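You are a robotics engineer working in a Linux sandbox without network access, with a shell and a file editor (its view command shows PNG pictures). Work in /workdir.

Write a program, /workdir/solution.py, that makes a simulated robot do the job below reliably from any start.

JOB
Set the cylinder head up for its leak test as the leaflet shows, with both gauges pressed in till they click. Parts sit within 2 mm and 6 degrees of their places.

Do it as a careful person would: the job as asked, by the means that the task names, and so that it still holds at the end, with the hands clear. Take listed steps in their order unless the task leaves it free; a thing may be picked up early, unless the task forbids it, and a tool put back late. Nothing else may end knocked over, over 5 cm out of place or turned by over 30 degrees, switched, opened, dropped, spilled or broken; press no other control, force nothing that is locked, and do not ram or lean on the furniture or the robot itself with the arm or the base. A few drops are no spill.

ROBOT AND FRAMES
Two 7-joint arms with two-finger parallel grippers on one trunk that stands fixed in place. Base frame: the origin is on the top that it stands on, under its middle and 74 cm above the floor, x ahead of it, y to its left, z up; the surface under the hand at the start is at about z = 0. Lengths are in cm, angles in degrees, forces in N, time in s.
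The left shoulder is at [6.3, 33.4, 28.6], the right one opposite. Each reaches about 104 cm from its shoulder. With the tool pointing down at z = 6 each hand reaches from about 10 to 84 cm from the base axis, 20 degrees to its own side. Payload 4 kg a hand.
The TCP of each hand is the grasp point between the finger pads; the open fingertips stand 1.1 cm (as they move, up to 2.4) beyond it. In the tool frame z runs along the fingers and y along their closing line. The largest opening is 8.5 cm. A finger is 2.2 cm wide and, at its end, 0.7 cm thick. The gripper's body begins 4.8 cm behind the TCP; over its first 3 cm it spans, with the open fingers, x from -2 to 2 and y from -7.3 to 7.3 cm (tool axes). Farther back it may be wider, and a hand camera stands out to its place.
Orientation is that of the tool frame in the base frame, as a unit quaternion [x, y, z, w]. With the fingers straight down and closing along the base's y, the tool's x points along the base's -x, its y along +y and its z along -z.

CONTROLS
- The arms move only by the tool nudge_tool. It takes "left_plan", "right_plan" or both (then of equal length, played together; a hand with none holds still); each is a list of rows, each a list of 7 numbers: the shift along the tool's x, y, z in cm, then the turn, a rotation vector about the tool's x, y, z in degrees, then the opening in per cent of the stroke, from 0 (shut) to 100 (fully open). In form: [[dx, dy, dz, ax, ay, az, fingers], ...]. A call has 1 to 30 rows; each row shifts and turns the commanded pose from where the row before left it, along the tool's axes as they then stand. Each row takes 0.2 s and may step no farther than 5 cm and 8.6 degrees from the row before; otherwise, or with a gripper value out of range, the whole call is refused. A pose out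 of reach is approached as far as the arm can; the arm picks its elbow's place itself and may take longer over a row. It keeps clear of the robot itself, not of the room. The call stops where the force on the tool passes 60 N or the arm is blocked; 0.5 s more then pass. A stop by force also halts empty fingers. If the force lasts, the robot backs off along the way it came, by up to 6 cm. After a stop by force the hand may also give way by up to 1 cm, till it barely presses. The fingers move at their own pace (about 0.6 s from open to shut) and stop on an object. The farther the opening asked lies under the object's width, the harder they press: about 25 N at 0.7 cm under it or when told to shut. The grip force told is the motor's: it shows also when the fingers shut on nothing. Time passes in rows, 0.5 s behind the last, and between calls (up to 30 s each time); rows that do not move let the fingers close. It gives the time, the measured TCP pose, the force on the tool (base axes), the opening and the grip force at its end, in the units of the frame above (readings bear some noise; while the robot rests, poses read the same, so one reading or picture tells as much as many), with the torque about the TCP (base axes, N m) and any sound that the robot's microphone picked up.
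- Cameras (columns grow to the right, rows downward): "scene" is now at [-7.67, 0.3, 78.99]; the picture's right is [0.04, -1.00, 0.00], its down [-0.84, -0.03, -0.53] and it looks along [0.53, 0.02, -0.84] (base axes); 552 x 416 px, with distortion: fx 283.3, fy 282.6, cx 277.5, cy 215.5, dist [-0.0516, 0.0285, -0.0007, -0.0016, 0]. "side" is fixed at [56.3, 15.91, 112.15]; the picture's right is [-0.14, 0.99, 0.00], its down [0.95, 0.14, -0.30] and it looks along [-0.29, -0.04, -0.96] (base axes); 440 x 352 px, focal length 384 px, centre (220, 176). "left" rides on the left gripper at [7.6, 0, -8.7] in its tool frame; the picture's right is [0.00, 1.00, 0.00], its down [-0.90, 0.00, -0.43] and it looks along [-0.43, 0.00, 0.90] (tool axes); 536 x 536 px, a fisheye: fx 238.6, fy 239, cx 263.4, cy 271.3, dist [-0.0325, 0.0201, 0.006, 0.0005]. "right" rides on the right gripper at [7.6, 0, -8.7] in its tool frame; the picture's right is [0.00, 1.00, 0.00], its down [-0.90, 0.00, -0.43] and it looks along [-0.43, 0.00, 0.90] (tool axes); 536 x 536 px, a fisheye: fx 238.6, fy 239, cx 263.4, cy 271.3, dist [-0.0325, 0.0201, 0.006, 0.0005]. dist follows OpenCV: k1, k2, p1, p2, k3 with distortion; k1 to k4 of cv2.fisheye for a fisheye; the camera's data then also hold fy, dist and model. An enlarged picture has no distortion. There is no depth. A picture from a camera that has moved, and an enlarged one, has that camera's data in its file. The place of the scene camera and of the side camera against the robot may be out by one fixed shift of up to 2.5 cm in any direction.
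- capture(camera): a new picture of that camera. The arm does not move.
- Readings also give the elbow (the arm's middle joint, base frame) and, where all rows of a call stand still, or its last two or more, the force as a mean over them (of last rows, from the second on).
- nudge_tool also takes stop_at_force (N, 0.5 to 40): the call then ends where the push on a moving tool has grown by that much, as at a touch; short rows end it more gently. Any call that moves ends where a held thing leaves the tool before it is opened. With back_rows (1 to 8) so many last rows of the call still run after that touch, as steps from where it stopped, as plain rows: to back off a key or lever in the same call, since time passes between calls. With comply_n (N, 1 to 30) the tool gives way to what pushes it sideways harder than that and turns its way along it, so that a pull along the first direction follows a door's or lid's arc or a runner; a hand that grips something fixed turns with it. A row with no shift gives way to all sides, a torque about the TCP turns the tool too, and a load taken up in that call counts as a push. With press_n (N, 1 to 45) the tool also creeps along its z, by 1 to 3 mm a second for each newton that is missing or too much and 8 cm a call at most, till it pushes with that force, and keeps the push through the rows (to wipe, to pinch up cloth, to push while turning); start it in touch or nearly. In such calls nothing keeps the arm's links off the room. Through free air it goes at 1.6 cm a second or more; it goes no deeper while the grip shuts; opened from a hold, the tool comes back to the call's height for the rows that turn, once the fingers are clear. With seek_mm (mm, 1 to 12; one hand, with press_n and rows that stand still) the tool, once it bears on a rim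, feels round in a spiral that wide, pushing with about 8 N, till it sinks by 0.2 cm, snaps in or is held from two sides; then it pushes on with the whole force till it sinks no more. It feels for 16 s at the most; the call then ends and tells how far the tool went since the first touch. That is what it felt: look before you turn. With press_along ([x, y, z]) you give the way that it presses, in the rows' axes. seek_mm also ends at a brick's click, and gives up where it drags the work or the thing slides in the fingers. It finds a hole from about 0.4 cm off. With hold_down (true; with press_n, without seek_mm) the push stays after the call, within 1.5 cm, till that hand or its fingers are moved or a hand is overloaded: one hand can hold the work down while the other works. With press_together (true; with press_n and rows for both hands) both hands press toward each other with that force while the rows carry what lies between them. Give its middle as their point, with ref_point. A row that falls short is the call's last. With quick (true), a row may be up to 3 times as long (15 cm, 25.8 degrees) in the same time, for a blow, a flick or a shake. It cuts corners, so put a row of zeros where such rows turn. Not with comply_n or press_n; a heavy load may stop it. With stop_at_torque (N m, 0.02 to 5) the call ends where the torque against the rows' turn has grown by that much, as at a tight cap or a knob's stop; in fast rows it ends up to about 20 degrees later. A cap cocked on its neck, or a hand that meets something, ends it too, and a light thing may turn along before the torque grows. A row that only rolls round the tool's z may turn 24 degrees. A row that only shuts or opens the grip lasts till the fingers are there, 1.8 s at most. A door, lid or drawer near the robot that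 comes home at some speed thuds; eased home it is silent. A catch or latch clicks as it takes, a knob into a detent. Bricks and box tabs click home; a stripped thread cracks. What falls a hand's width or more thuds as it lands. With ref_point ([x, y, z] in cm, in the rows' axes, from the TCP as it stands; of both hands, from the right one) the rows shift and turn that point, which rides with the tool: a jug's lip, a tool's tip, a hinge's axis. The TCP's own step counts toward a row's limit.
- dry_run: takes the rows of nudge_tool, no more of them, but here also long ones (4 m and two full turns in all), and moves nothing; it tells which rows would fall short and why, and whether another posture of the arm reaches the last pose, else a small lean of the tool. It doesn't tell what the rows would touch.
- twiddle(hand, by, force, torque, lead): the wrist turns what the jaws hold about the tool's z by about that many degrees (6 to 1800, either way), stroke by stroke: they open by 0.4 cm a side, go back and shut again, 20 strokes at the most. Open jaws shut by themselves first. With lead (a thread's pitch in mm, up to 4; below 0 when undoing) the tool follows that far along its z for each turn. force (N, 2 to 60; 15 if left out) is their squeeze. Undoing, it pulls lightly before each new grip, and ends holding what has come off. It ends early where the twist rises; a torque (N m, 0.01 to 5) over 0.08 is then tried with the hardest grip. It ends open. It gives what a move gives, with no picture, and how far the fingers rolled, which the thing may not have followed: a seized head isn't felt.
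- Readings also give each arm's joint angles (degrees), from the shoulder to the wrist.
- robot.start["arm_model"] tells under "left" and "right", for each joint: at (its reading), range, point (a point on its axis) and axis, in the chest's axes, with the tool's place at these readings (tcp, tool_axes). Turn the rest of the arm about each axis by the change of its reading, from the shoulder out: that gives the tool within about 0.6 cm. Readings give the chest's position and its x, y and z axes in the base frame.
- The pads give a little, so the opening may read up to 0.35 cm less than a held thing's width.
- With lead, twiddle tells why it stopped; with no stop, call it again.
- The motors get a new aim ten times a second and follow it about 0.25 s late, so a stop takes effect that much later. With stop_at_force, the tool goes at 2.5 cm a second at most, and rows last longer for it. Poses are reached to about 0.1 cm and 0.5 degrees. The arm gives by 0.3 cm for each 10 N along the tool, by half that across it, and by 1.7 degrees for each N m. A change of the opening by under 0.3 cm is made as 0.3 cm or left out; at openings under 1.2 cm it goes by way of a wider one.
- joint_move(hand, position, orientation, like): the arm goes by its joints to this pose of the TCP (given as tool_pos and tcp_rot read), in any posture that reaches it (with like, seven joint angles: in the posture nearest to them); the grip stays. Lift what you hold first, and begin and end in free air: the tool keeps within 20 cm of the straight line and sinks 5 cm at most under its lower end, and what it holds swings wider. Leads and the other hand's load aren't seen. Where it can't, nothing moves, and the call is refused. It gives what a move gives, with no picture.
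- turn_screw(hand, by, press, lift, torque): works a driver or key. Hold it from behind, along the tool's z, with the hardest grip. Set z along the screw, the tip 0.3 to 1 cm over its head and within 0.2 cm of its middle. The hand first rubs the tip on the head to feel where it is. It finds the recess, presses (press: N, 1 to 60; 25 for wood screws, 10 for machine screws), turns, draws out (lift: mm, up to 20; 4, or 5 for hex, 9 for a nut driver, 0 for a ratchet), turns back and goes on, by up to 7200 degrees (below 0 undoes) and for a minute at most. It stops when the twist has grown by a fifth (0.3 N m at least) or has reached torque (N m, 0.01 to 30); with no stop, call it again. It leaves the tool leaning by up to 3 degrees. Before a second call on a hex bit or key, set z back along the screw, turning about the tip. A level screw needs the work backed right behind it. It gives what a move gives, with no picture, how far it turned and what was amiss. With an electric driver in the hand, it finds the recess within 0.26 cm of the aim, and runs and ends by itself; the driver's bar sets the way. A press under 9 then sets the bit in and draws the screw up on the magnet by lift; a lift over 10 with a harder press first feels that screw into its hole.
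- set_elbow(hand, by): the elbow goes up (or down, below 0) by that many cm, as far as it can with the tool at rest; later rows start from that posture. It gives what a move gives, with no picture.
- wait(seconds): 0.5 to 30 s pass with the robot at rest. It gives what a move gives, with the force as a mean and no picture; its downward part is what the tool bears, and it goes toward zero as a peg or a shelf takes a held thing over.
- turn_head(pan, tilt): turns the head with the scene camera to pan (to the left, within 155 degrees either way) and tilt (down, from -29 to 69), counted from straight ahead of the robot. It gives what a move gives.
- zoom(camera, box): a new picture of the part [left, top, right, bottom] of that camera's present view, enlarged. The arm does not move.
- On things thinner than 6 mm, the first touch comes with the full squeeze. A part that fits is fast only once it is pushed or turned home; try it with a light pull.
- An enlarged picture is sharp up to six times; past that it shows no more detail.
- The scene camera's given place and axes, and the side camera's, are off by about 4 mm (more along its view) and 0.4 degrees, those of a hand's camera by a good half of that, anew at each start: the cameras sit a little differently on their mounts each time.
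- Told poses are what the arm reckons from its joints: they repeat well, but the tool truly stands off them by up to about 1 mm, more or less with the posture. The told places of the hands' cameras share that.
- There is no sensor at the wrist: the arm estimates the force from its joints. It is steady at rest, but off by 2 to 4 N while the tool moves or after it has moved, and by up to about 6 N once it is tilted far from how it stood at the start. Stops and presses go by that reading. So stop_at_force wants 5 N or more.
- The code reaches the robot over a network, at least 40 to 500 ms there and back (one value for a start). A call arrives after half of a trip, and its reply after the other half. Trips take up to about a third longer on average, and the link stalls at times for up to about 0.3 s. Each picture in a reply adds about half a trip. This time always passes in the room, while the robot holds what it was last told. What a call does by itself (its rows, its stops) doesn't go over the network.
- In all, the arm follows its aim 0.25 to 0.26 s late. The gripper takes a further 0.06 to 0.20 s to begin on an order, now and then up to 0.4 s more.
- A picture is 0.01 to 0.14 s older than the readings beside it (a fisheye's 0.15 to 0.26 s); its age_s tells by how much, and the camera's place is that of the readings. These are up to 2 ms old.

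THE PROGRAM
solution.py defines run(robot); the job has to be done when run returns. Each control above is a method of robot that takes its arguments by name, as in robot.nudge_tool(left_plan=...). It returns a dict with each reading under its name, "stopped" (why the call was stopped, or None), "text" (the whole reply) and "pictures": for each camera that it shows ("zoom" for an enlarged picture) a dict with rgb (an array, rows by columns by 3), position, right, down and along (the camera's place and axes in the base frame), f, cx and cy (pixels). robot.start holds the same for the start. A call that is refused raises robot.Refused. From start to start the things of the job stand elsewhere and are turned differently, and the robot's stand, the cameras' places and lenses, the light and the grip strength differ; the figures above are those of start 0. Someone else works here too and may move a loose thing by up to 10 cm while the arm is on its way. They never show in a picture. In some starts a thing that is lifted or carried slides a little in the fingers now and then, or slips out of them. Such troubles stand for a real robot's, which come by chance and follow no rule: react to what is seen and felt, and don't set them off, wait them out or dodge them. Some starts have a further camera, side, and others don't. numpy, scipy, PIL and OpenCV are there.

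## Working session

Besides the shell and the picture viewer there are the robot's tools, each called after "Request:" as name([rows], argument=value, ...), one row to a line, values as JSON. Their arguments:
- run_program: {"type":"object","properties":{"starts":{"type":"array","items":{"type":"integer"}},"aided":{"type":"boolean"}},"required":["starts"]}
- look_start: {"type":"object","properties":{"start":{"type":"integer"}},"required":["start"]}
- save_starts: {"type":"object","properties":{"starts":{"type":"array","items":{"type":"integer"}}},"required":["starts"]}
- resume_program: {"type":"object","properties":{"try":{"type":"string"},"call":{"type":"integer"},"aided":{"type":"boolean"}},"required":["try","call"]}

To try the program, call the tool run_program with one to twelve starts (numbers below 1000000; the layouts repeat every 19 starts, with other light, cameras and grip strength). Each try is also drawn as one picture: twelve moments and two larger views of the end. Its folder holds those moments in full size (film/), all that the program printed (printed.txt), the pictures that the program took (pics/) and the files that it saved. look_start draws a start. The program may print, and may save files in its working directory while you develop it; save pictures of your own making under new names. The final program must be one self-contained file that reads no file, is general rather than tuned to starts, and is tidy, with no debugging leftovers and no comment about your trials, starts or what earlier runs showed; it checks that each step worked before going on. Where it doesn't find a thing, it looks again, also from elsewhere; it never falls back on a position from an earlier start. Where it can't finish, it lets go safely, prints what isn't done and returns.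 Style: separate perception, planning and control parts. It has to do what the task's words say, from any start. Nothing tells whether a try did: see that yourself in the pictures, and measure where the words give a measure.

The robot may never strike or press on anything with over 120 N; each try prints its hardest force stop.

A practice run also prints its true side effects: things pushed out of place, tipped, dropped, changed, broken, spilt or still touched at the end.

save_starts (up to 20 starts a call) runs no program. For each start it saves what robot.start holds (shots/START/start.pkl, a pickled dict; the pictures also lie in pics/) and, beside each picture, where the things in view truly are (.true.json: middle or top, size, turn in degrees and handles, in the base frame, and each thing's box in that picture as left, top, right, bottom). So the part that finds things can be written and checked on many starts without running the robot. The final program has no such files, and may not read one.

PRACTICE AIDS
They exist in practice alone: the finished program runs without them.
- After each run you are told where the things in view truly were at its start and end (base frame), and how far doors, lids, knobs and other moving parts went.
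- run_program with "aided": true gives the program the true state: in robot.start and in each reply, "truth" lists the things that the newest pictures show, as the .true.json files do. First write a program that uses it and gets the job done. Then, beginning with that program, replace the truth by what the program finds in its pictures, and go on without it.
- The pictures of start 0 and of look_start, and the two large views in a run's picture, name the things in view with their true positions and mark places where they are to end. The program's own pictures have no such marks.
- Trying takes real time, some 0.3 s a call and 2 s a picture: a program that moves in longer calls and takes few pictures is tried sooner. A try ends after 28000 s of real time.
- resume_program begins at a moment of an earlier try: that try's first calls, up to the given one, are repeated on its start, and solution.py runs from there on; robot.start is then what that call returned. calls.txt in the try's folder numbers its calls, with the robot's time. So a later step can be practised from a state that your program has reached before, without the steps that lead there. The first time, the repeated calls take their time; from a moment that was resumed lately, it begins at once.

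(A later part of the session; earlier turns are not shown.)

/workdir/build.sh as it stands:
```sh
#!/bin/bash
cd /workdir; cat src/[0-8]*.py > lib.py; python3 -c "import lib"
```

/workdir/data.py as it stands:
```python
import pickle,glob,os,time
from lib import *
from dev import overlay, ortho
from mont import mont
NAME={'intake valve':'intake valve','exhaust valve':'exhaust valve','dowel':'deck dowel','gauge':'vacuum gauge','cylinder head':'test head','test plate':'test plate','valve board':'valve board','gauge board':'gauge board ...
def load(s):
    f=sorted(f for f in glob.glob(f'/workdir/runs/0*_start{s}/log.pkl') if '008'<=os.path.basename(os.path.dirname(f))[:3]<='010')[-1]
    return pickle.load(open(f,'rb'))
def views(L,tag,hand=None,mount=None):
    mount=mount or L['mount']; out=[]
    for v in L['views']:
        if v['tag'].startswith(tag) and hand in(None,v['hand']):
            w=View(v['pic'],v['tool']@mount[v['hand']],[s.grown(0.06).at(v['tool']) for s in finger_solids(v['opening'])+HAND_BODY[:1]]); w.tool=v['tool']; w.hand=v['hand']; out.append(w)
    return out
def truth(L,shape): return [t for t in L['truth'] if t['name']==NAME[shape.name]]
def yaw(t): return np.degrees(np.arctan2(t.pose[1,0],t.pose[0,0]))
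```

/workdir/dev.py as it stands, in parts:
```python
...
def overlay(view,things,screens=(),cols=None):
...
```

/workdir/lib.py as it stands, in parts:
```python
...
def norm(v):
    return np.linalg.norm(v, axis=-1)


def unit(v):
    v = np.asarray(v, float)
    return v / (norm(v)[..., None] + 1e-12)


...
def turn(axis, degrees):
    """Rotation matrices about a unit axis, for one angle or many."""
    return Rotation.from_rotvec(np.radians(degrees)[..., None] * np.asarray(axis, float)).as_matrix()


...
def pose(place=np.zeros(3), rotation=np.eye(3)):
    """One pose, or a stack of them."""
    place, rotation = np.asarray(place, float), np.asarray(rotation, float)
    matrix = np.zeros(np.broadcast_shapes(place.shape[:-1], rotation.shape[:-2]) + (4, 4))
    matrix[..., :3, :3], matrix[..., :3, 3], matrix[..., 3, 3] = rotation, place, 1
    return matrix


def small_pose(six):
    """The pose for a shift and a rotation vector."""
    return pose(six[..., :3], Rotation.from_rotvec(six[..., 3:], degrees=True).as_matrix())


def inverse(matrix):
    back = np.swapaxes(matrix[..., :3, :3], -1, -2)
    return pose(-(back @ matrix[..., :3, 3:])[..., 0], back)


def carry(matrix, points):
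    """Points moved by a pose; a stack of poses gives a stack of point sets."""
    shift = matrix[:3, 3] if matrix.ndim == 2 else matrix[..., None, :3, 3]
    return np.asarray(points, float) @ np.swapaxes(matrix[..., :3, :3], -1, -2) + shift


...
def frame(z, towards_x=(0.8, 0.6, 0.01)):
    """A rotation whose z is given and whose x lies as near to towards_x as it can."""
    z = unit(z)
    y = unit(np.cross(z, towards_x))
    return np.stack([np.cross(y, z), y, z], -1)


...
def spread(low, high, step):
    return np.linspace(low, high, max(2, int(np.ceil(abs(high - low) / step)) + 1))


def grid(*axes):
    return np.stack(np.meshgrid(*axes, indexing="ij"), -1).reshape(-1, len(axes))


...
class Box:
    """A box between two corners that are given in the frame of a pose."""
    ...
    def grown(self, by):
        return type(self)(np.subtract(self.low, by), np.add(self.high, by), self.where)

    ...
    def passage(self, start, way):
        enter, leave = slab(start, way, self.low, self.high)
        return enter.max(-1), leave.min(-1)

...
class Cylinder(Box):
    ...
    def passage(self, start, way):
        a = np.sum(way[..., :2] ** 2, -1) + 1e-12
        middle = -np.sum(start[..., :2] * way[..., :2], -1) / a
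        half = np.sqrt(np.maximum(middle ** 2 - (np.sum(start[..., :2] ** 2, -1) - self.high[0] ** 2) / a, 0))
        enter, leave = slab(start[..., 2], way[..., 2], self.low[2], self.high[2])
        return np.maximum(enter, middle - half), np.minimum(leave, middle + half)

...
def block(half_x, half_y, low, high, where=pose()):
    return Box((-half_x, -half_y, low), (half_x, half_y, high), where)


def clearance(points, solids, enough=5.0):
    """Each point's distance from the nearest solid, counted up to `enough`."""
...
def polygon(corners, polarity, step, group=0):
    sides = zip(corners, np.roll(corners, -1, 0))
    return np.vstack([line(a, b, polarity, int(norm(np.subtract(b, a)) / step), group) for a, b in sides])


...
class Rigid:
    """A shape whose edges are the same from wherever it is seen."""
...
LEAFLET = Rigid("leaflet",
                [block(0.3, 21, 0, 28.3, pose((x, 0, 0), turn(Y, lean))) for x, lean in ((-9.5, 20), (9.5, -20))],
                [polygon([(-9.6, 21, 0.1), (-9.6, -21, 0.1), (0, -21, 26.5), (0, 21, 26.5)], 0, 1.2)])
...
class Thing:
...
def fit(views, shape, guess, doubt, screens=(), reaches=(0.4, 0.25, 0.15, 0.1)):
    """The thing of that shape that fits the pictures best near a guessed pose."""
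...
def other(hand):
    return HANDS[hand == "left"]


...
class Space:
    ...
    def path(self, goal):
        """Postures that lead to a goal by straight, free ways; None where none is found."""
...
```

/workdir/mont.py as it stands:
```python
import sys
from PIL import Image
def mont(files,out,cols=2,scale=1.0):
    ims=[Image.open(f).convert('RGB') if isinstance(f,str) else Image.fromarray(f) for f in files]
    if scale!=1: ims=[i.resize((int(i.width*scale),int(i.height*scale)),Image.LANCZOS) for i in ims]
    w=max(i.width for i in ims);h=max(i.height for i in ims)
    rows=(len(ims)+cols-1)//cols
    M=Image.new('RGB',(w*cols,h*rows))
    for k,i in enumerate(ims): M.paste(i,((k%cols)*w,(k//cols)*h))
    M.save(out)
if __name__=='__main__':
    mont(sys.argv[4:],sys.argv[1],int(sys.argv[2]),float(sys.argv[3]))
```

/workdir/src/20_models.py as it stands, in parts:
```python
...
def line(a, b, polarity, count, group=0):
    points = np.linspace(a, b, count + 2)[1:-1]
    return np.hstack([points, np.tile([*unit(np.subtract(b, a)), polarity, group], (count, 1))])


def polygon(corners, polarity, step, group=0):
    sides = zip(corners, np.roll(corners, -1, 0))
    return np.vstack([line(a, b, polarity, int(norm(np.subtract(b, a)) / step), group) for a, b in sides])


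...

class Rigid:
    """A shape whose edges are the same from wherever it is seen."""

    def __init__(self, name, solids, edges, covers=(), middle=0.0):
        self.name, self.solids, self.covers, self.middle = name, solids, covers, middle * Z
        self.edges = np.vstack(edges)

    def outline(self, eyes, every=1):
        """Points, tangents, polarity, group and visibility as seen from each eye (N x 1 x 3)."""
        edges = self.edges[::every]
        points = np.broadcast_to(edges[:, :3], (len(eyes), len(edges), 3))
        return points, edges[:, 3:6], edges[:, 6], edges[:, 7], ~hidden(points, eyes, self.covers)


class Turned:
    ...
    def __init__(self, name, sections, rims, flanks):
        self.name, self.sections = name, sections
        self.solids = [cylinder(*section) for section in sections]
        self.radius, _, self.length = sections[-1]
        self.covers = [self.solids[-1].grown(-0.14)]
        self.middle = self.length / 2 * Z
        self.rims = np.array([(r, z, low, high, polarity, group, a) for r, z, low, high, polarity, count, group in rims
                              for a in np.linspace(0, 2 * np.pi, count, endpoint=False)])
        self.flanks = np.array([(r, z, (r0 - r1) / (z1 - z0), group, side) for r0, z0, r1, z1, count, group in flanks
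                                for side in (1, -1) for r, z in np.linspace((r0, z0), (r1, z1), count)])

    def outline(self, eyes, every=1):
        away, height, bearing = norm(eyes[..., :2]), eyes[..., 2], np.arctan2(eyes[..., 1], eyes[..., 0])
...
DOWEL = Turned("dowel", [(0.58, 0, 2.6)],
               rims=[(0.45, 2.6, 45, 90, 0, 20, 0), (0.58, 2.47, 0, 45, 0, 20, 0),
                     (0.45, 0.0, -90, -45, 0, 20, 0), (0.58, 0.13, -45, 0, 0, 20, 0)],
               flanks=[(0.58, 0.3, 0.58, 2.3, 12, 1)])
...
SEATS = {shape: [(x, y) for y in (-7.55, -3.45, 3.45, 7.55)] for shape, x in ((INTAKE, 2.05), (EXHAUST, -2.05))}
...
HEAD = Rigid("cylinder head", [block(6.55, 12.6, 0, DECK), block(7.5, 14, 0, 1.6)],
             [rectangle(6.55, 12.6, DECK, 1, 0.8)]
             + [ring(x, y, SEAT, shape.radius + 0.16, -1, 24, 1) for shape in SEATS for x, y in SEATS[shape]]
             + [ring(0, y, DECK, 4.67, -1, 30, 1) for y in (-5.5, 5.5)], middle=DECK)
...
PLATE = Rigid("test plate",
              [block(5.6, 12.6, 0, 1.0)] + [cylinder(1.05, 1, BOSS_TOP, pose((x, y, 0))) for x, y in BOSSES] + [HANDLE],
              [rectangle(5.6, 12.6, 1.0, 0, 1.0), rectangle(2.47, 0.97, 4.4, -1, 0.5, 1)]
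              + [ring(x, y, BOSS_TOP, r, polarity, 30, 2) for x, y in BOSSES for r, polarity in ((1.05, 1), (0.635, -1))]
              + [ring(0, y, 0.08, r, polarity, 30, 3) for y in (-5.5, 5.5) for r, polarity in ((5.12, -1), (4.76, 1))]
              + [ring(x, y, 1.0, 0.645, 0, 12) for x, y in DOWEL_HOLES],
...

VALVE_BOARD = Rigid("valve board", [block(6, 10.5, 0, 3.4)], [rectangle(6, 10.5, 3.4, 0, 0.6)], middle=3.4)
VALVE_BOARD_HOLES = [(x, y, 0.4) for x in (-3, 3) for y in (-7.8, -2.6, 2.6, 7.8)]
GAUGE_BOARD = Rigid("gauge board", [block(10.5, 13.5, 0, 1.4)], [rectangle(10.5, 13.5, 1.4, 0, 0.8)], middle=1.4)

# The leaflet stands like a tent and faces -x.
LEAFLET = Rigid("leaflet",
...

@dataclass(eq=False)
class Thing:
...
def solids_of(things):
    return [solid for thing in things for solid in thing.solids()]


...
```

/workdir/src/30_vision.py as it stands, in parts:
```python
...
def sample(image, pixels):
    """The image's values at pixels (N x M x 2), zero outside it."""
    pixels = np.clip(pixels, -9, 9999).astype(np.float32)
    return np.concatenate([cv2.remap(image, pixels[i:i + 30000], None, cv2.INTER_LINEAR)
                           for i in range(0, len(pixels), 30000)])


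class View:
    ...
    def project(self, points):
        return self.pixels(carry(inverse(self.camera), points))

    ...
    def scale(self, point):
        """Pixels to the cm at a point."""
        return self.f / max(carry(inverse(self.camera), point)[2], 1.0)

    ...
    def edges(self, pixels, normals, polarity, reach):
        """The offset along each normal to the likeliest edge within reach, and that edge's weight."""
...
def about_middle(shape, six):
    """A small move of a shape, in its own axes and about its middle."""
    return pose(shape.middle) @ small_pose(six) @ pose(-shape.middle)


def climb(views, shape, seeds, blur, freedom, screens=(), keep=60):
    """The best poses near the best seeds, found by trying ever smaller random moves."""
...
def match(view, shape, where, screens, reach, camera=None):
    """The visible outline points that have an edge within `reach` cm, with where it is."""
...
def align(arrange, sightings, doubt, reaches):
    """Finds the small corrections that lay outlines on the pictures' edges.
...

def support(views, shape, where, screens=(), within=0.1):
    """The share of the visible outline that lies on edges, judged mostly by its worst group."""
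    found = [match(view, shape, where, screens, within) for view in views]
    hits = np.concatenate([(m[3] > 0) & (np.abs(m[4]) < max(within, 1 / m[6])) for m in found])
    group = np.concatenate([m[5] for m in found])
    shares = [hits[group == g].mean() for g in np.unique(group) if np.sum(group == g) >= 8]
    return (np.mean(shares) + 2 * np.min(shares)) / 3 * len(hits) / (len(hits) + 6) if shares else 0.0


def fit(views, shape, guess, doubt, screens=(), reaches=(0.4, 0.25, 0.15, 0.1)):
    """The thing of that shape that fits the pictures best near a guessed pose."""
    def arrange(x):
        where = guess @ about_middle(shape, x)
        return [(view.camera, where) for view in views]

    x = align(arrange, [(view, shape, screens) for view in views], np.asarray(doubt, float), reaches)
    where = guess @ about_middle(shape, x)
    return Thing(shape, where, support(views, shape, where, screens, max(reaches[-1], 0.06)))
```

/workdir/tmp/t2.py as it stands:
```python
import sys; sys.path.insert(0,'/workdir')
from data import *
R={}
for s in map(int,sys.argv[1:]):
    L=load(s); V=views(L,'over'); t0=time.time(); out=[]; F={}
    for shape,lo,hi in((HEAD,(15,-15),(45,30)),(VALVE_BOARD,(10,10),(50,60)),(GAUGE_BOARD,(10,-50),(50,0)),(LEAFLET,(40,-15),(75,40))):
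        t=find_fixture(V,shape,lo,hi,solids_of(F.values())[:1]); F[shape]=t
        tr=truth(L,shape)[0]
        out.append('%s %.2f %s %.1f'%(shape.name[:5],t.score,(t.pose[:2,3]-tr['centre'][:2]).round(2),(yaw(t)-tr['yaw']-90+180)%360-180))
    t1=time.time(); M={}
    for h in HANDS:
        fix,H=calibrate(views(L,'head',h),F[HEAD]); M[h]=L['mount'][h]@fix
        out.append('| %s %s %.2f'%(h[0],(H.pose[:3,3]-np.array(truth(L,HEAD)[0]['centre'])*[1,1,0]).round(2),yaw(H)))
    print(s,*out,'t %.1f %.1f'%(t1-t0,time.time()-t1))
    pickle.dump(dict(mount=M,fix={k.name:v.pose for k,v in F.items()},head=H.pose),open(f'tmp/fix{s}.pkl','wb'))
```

View /workdir/tmp/a.png

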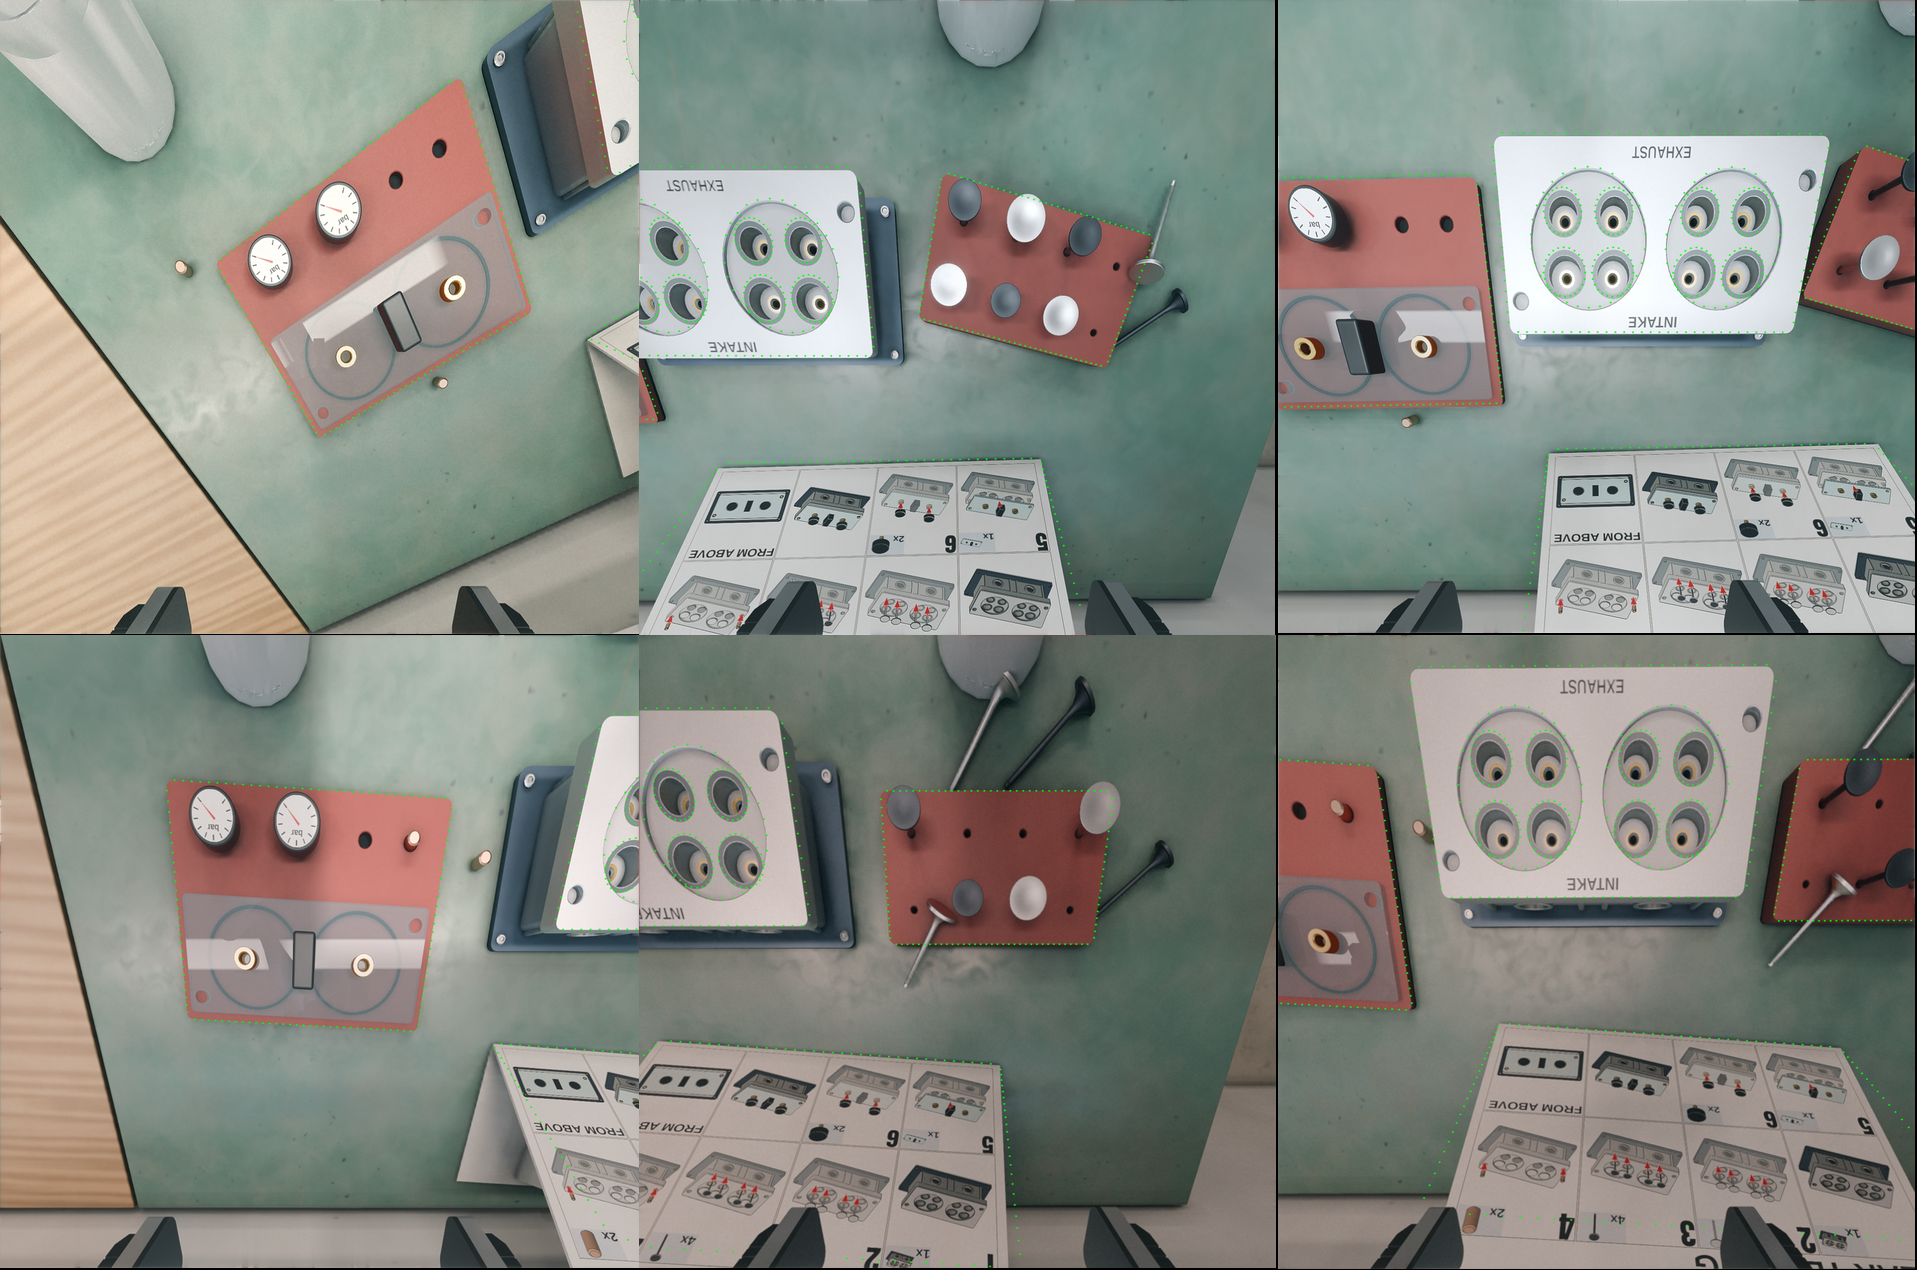

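```bash
cd /workdir && cat > tmp/t3.py <<'E'
import sys; sys.path.insert(0,'/workdir')
from data import *
D=[]
for s in (0,2,12):
    L=load(s); M=pickle.load(open(f'tmp/fix{s}.pkl','rb'))['mount']; V=views(L,'over',None,M)
    tr=truth(L,LEAFLET)[0]; D.append((V,pose([*tr['centre'][:2],0],turn(Z,tr['yaw']+90))))
for top in (4,5,6,7,8,9,9.6):
  row=[]
  for x0 in (-9.6,-9.3):
    sh=Rigid('leaflet',[],[polygon([(x0, 21, 0.1), (x0, -21, 0.1), (top, -21, 26.5), (top, 21, 26.5)], 0, 1.2)])
    row+=[round(fit(V,sh,P,(1, 1, 0.01, 0.1, 0.1, 3),(),(.8,.5,.3,.15,.1)).score,2) for V,P in D]
  print(top,row)
E
python3 tmp/t3.py
```

```text
4 [np.float64(0.76), np.float64(0.65), np.float64(0.64), np.float64(0.74), np.float64(0.73), np.float64(0.61)]
5 [np.float64(0.79), np.float64(0.6), np.float64(0.83), np.float64(0.81), np.float64(0.73), np.float64(0.75)]
6 [np.float64(0.68), np.float64(0.62), np.float64(0.73), np.float64(0.68), np.float64(0.64), np.float64(0.73)]
7 [np.float64(0.67), np.float64(0.6), np.float64(0.66), np.float64(0.64), np.float64(0.7), np.float64(0.66)]
8 [np.float64(0.72), np.float64(0.58), np.float64(0.68), np.float64(0.7), np.float64(0.63), np.float64(0.67)]
9 [np.float64(0.69), np.float64(0.58), np.float64(0.65), np.float64(0.7), np.float64(0.66), np.float64(0.68)]
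9.6 [np.float64(0.7), np.float64(0.57), np.float64(0.62), np.float64(0.69), np.float64(0.65), np.float64(0.64)]
```

```bash
cd /workdir && cat > tmp/t3.py <<'E'
import sys; sys.path.insert(0,'/workdir')
from data import *
ims=[]
sh=Rigid('leaflet',[],[polygon([(-9.45, 21, 0.1), (-9.45, -21, 0.1), (4.6, -21, 26.5), (4.6, 21, 26.5)], 0, 1.2),polygon([(9.6, 21, 0.1), (9.6, -21, 0.1), (4.6, -21, 26.5), (4.6, 21, 26.5)], 0, 1.2)])
for s in (12,):
    L=load(s); M=pickle.load(open(f'tmp/fix{s}.pkl','rb'))['mount']; V=views(L,'over',None,M)
    tr=truth(L,LEAFLET)[0]; T=[Thing(sh,pose([*tr['centre'][:2],0],turn(Z,tr['yaw']+90)))]
    L7=pickle.load(open('runs/007_start12/log.pkl','rb'))
    ims+=[overlay(v,T) for v in views(L7,'over',None,M)]
mont(ims,'tmp/a.png',3,1.15)
E
python3 tmp/t3.py
```

```text
(no output)
```

View /workdir/tmp/a.png

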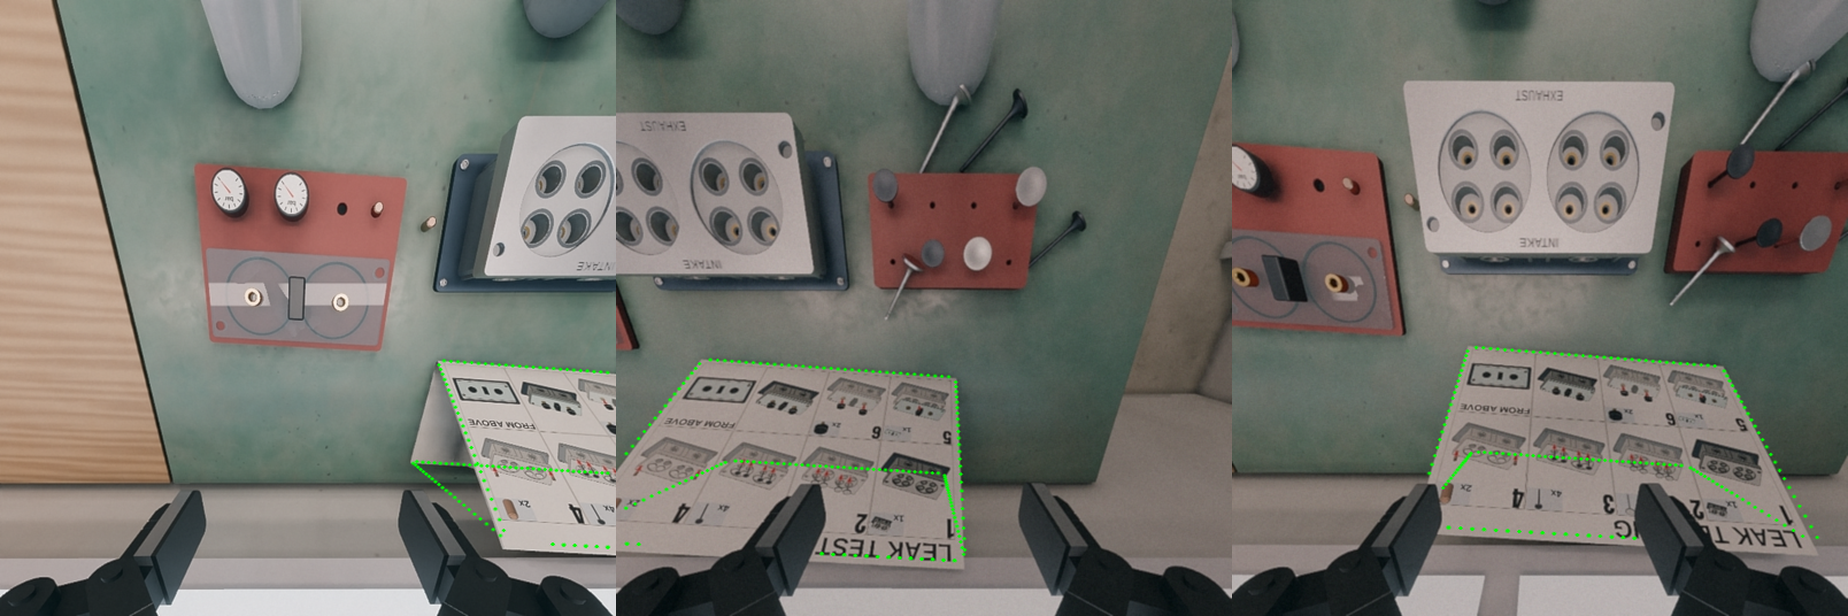

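```bash
cd /workdir && python3 - <<'E'
p='src/20_models.py'; s=open(p).read()
a=s.index('def polygon('); b=s.index('class Rigid')
s=s[:a]+'''def polygon(corners, polarity, step, groups):
    sides = zip(corners, np.roll(corners, -1, 0), groups)
    return np.vstack([line(a, b, polarity, int(norm(np.subtract(b, a)) / step), group) for a, b, group in sides])


def rectangle(half_x, half_y, z, polarity, step, groups=(0, 0, 0, 0)):
    return polygon([(half_x * i, half_y * j, z) for i, j in ((1, -1), (1, 1), (-1, 1), (-1, -1))],
                   polarity, step, groups)


'''+s[b:]
s=s.replace("rectangle(2.47, 0.97, 4.4, -1, 0.5, 1)","rectangle(2.47, 0.97, 4.4, -1, 0.5, [1] * 4)")
s=s.replace("[rectangle(6, 10.5, 3.4, 0, 0.6)], middle=3.4)","[rectangle(6, 10.5, 3.4, 0, 0.6, range(4))], middle=3.4)")
s=s.replace('''GAUGE_BOARD = Rigid("gauge board", [block(10.5, 13.5, 0, 1.4)], [rectangle(10.5, 13.5, 1.4, 0, 0.8)], middle=1.4)''',
'''GAUGE_BOARD = Rigid("gauge board", [block(10.5, 13.5, 0, 1.4)], [rectangle(10.5, 13.5, 1.4, 0, 0.8, range(4))],
                    middle=1.4)
GAUGE_BOARD_HOLES = [(-7 * side, y * side, 0.4) for side in (1, -1) for y in (10, 5.5, -1, -8.5)]''')
a=s.index('# The leaflet stands'); b=s.index('@dataclass(eq=False)')
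s=s[:a]+'''# The leaflet leans back like an easel and faces -x.
LEAFLET = Rigid("leaflet", [Box((0, -21, 0), (9, 21, 30.5), pose((-9.6, 0, 0), turn(Y, 29.2))), block(9.7, 21, 0, 0.5)],
                [polygon([(-9.5, 21, 0.1), (-9.5, -21, 0.1), (5.3, -21, 26.5), (5.3, 21, 26.5)], 0, 1.0, (0, 1, 0, 2))])


'''+s[b:]
open(p,'w').write(s)
p='src/30_vision.py'; s=open(p).read()
a=s.index('def support('); b=s.index('def fit(')
s=s[:a]+'''def support(views, shape, where, screens=(), within=0.1):
    """The share of the visible outline that lies on edges, judged mostly by its worst group."""
    found = [match(view, shape, where, screens, within) for view in views]
    hits = np.concatenate([(m[3] > 0) & (np.abs(m[4]) < max(within, 1 / m[6])) for m in found])
    group = np.concatenate([m[5] for m in found])
    shares = [(hits[group == g].sum() + 2) / (np.sum(group == g) + 4) for g in shape.groups]
    return (np.mean(shares) + 2 * np.min(shares)) / 3


'''+s[b:]
open(p,'w').write(s)
p='src/20_models.py'; s=open(p).read()
s=s.replace('''        self.edges = np.vstack(edges)
''','''        self.edges = np.vstack(edges)
        self.groups = np.unique(self.edges[:, 7])
''')
s=s.replace('''np.linspace((r0, z0), (r1, z1), count)])
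''','''np.linspace((r0, z0), (r1, z1), count)])
        self.groups = np.union1d(self.rims[:, 5], self.flanks[:, 3])
''')
open(p,'w').write(s)
E
cat > src/40_finding.py <<'E'

# =============================================================================
# Perception: finding the things of the job
# =============================================================================

SURE = 0.62                                 # the support that a thing needs to count as found


def flat_poses(low, high, step, yaws):
    x, y, yaw = grid(spread(low[0], high[0], step), spread(low[1], high[1], step), yaws).T
    return pose(np.stack([x, y, 0 * x], 1), turn(Z, yaw))


def screens_of(things):
    """The solids that hide what is behind them; the plate's sheet is clear."""
    return [solid.grown(-0.12) for thing in things for solid in thing.solids()[thing.shape is PLATE:]]


def find_fixture(views, shape, low, high, things):
    """The best fit of a large thing that stands flat on the bench between two corners."""
    screens = screens_of(things)
    seeds = flat_poses(low, high, 1.5, np.arange(-30, 31, 6) if shape is LEAFLET else np.arange(-90, 90, 7.5))
    poses = climb(views, shape, seeds, 0.8, (1, 1, 0, 0, 0, 4), screens, keep=20)[:4]
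    if shape is HEAD:
        poses = np.concatenate([poses, poses @ pose(rotation=turn(Z, 180))])
    found = [fit(views, shape, guess, (1, 1, 0.02, 0.05, 0.05, 3), screens, (0.8, 0.5, 0.35)) for guess in poses]
    return max(found, key=lambda thing: thing.score)


def calibrate(views, head):
    """The correction of a hand camera's mount, and the head, from views of the head in different poses."""
    def arrange(x):
        return [(view.camera @ small_pose(x[:6]), head.pose @ about_middle(HEAD, x[6:])) for view in views]

    doubt = np.array([0.2, 0.2, 0.2, 0.3, 0.3, 0.3, 0.5, 0.5, 0.03, 0.05, 0.05, 1.0])
    x = align(arrange, [(view, HEAD, ()) for view in views], doubt, (0.6, 0.4, 0.3, 0.2, 0.1, 0.06))
    return small_pose(x[:6]), Thing(HEAD, arrange(x)[0][1])


def resting_places(middle, reach, step, solids):
    """Points around a place on the bench and on the solids' tops."""
    places = grid(spread(-reach, reach, step), spread(-reach, reach, step), [0])
    places = places[norm(places) < reach] + middle * (1, 1, 0)
    found = [places]
    for solid in solids:
        back = inverse(solid.where)
        enter, leave = solid.passage(carry(back, places + 50 * Z), back[:3, :3] @ -Z)
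        found.append((places + (50 - enter)[:, None] * Z)[enter < leave])
    places = np.vstack(found)
    return places[clearance(places + 0.3 * Z, solids, 1) > 0.1]


def rods(views, middle, reach, solids):
    """Points in free space where the edges in all views agree on a straight line, and its direction there."""
    axes = spread(-reach, reach, 0.4), spread(-reach, reach, 0.4), np.arange(0.5, 14, 0.4)
    points = grid(*axes) + middle * (1, 1, 0)
    points = points[(points[:, 2] < 7) | (clearance(points, solids[:1], 3) < 3)]

    def grain(view, points):
        return sample(view.grain(0.3 * view.scale(middle)), view.project(points)[:, None])[:, 0]

    strength = sum(norm(grain(view, points)) for view in views)
    points = points[np.argsort(-strength)[:len(points) // 6]]
    points = points[clearance(points, solids, 1) > 0.15]
    planes = strength = 0
    for view in views:
        vector, flat = grain(view, points), (view.project(points) - view.centre) / view.f
        across = np.arctan2(vector[:, 1], vector[:, 0]) / 2
        across = np.stack([np.cos(across), np.sin(across)], 1)
        normal = unit(np.c_[across, -np.sum(across * flat, 1)]) @ view.camera[:3, :3].T
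        planes = planes + norm(vector)[:, None, None] ** 2 * normal[:, :, None] * normal[:, None]
        strength = strength + norm(vector) ** 2
    misfit, directions = np.linalg.eigh(planes)
    order = np.argsort(25 * misfit[:, 0] - strength)
    _, first = np.unique(np.floor(points[order] / 1.2), axis=0, return_index=True)
    chosen = order[np.sort(first)[:2500]]
    return points[chosen], directions[chosen, :, 0]


def seeds_for(shape, views, middle, reach, things):
    """Rough poses that a part may have: in a hole, standing, upside down, lying or leaning."""
    solids = solids_of(thing for thing in things if isinstance(thing.shape, Rigid) and thing.shape is not LEAFLET)
    if shape is PLATE:
        places = resting_places(middle, reach, 1.3, solids)
        return pose(places[:, None], turn(Z, np.arange(0, 180, 7.5))).reshape(-1, 4, 4)
    holes = [carry(thing.pose, HOLES[thing.shape]) for thing in things if thing.shape in HOLES]
    places = resting_places(middle, reach, 0.35, solids)
    seeds = [pose(np.vstack(holes + [places])), pose(places + shape.length * Z, turn(X, 180))]
    if shape in SEATS:
        points, ways = rods(views, middle, reach, solids + solids_of(t for t in things if t.shape is LEAFLET))
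        seeds += [pose(points - along * side * ways, frame(side * ways))
                  for side in (1, -1) for along in np.arange(1, 7, 0.7)]
    else:
        places = resting_places(middle, reach, 0.25 + 0.25 * shape.radius, solids) + shape.radius * Z
        ways = turn(Z, np.arange(0, 180 if shape is DOWEL else 360, 22.5)) @ X
        seeds += [pose(places - shape.length / 2 * way, frame(way)) for way in ways]
    return np.concatenate(seeds)


def overlap(a, b):
    """How deep one thing's core lies in the other."""
    def depth(a, b):
        core = np.linspace((0, 0, 0.3), 2 * a.shape.middle - 0.3 * Z, 12)
        return 0.3 - clearance(carry(a.pose, core), b.solids(), 1).min()
    return max(depth(a, b), depth(b, a))


def find_parts(views, shapes, middle, reach, things):
    """The parts of these alike shapes around a place, beside the things that are known."""
    shape, found = shapes[0], []
    seeds = seeds_for(shape, views, middle, reach, things)
    blur, freedom = (0.7, (0.8, 0.8, 0.6, 4, 4, 4)) if shape is PLATE else (0.3, (0.3, 0.3, 0.4, 5, 5, 0))
    for guess in climb(views, shape, seeds, blur, freedom, screens_of(things), keep=20 if shape is PLATE else 120):
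        screens = screens_of(things)
        fits = [fit(views, shape, guess, (0.5, 0.5, 0.5, 8, 8, 3), screens) for shape in shapes]
        found.append(max(fits, key=lambda thing: thing.score))
    kept = []
    for part in sorted(found, key=lambda thing: -thing.score):
        if all(overlap(part, thing) < 0.3 for thing in kept):
            kept.append(part)
    return kept
E
python3 - <<'E'
p='/workdir/src/20_models.py'; s=open(p).read()
s=s.replace('''VALVE_BOARD_HOLES = [(x, y, 0.4) for x in (-3, 3) for y in (-7.8, -2.6, 2.6, 7.8)]
''','')
s=s.replace('''GAUGE_BOARD_HOLES = [(-7 * side, y * side, 0.4) for side in (1, -1) for y in (10, 5.5, -1, -8.5)]''',
'''HOLES = {VALVE_BOARD: [(x, y, 0.4) for x in (-3, 3) for y in (-7.8, -2.6, 2.6, 7.8)],
         GAUGE_BOARD: [(-7 * side, y * side, 0.4) for side in (1, -1) for y in (10, 5.5, -1, -8.5)]}''')
open(p,'w').write(s)
E
./build.sh; sed -i 's/solids_of(F.values())\[:1\]/list(F.values())[:1]/' tmp/t2.py; export OMP_NUM_THREADS=1; python3 tmp/t2.py $(seq 0 9) > tmp/o1 & python3 tmp/t2.py $(seq 10 18) > tmp/o2; wait; cat tmp/o1 tmp/o2
```

```text
0 cylin 0.84 [-0.2  -0.01] 0.0 valve 0.90 [-0.24 -0.09] 0.1 gauge 0.73 [0.16 0.42] 1.1 leafl 0.80 [-0.32 -0.08] -0.4 | l [ 0.05 -0.03 -0.  ] -0.06 | r [ 0.04 -0.03 -0.01] -0.05 t 5.2 0.2
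1 cylin 0.99 [ 0.26 -0.29] 0.2 valve 0.71 [ 0.08 -0.38] 0.3 gauge 0.78 [-0.05  0.04] -0.5 leafl 0.90 [ 0.1  -0.13] 0.7 | l [-0.07 -0.04 -0.01] 0.20 | r [ 0.05 -0.08 -0.02] 0.08 t 5.0 0.1
2 cylin 0.99 [ 0.03 -0.19] 0.1 valve 0.83 [-0.05 -0.17] -0.3 gauge 0.94 [ 0.1  -0.11] -0.4 leafl 0.93 [-0.22 -0.13] 0.8 | l [ 0.11  0.07 -0.  ] 0.18 | r [ 0.11 -0.07 -0.01] -0.13 t 4.6 0.1
3 cylin 0.90 [ 0.01 -0.09] 0.0 valve 0.89 [-0.01 -0.12] 0.0 gauge 0.91 [-0.39  0.03] -0.5 leafl 0.92 [-0.19 -0.03] -0.0 | l [ 0.04  0.03 -0.01] -0.09 | r [ 0.04  0.02 -0.01] -0.07 t 4.1 0.1
4 cylin 0.93 [ 0.2  -0.17] -0.0 valve 0.93 [ 0.25 -0.34] 0.1 gauge 0.39 [2.92 3.27] 91.8 leafl 0.93 [ 0.01 -0.3 ] -0.6 | l [ 0.08 -0.04 -0.02] -0.13 | r [ 0.06  0.02 -0.01] 0.06 t 4.4 0.1
5 cylin 0.89 [-0.15 -0.2 ] 179.3 valve 0.87 [-0.07 -0.2 ] -0.1 gauge 0.60 [-0.72 -0.17] -0.1 leafl 0.94 [-0.11 -0.17] 0.4 | l [-0.08 -0.21 -0.  ] 179.99 | r [-0.17 -0.12 -0.  ] 179.75 t 4.5 0.1
6 cylin 0.99 [-0.01 -0.22] -0.1 valve 0.83 [ 0.02 -0.29] 0.1 gauge 0.94 [-0.1  -0.18] -0.1 leafl 0.95 [-0.21 -0.29] 0.2 | l [ 0.02 -0.06 -0.01] -0.18 | r [ 0.02 -0.03 -0.02] 0.04 t 4.9 0.2
7 cylin 0.93 [-0.13  0.22] 0.3 valve 0.68 [-0.14  0.38] 0.2 gauge 0.47 [0.29 0.21] 0.1 leafl 0.96 [ 0.19 -0.  ] -0.9 | l [-0.02  0.03  0.  ] -0.08 | r [-0.06 -0.09 -0.02] 0.27 t 4.5 0.2
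8 cylin 0.93 [-0.16 -0.08] 0.1 valve 0.93 [-0.28 -0.04] 0.5 gauge 0.76 [0.41 0.49] 0.7 leafl 0.96 [-0.24  0.02] 0.5 | l [ 0.02 -0.12 -0.01] 0.09 | r [-0.09  0.01 -0.02] 0.29 t 4.6 0.2
9 cylin 0.89 [ 0.21 -0.26] 179.1 valve 0.93 [ 0.24 -0.26] -0.4 gauge 0.93 [0.06 0.35] 0.4 leafl 0.70 [-0.06 -0.33] -0.2 | l [ 0.26 -0.06 -0.  ] 179.39 | r [ 0.04 -0.24 -0.01] -179.99 t 4.0 0.1
10 cylin 0.99 [0.19 0.14] -0.0 valve 0.92 [0.2  0.16] -0.1 gauge 0.94 [0.18 0.03] -0.1 leafl 0.93 [0.17 0.19] 0.1 | l [-0.   -0.07 -0.  ] 0.00 | r [ 0.06  0.05 -0.02] -0.11 t 5.0 0.1
11 cylin 0.97 [ 0.2  -0.15] -0.1 valve 0.83 [ 0.19 -0.22] 0.0 gauge 0.69 [-0.37 -0.19] -0.7 leafl 0.96 [-0.   -0.12] 0.3 | l [ 0.09 -0.07 -0.01] -0.05 | r [ 0.02 -0.16 -0.01] -0.06 t 4.5 0.1
12 cylin 0.98 [-0.24 -0.17] 0.1 valve 0.83 [-0.36 -0.18] -0.2 gauge 0.80 [-0.04 -0.35] -0.1 leafl 0.92 [-0.39 -0.24] 0.7 | l [ 0.05 -0.06 -0.  ] 0.08 | r [ 0.05 -0.   -0.02] -0.12 t 4.4 0.1
13 cylin 0.99 [0.17 0.06] -0.1 valve 0.82 [ 0.12 -0.03] -0.1 gauge 0.94 [0.05 0.04] -0.2 leafl 0.96 [0.04 0.12] -0.2 | l [-0.02 -0.07 -0.01] 0.05 | r [ 0.02 -0.02 -0.01] -0.09 t 4.3 0.1
14 cylin 0.91 [0.03 0.01] 0.0 valve 0.84 [-0.06 -0.05] 0.4 gauge 0.89 [-0.23 -0.17] 0.5 leafl 0.95 [-0.16  0.  ] 0.7 | l [ 0.08 -0.05 -0.01] 0.09 | r [ 0.   -0.03 -0.02] -0.13 t 5.0 0.2
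15 cylin 0.99 [-0.08 -0.2 ] -0.0 valve 0.80 [ 0.   -0.21] -0.2 gauge 0.90 [-0.02  0.26] 0.2 leafl 0.93 [-0.33 -0.28] -0.9 | l [-0.05 -0.17 -0.  ] -0.26 | r [-0.09  0.01 -0.02] 0.19 t 5.0 0.1
16 cylin 0.94 [-0.05 -0.12] -0.4 valve 0.77 [ 0.08 -0.19] -0.4 gauge 0.71 [ 0.15 -0.15] -0.3 leafl 0.95 [ 0.03 -0.26] 0.3 | l [-0.08 -0.14 -0.  ] -0.39 | r [ 0.02 -0.08 -0.02] -0.16 t 4.5 0.1
17 cylin 0.87 [-0.28  0.13] -0.1 valve 0.63 [-0.22  0.24] -0.1 gauge 0.74 [ 0.26 -0.01] -0.1 leafl 0.63 [-0.31  0.06] 0.5 | l [-0.05  0.11  0.01] -0.29 | r [-0.07  0.01 -0.02] -0.06 t 4.9 0.2
18 cylin 0.95 [0.2  0.09] 0.2 valve 0.86 [ 0.18 -0.13] -0.1 gauge 0.80 [0.36 0.27] -0.2 leafl 0.93 [ 0.04 -0.02] -0.1 | l [-0.01 -0.16 -0.02] -0.08 | r [ 0.03 -0.09  0.  ] -0.29 t 4.7 0.1
```

```bash
cd /workdir && cat > tmp/t3.py <<'E'
import sys; sys.path.insert(0,'/workdir')
from data import *
ims=[]
for s in (4,7,5):
    L=load(s); D=pickle.load(open(f'tmp/fix{s}.pkl','rb')); V=views(L,'over',None,D['mount'])
    v=V[0]; ims.append(overlay(v,[Thing(GAUGE_BOARD,D['fix']['gauge board'])]))
for s in (4,7,5):
    L=load(s); v=views(L,'over')[0]; r=v.rgb; red=(r[...,0]-r[...,1])/(r[...,0]+r[...,1]+20)
    ims.append(np.dstack([(128+120*np.tanh(red*10)).astype(np.uint8)]*3))
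mont(ims,'tmp/a.png',3,.55)
E
python3 tmp/t3.py
```

```text
(no output)
```

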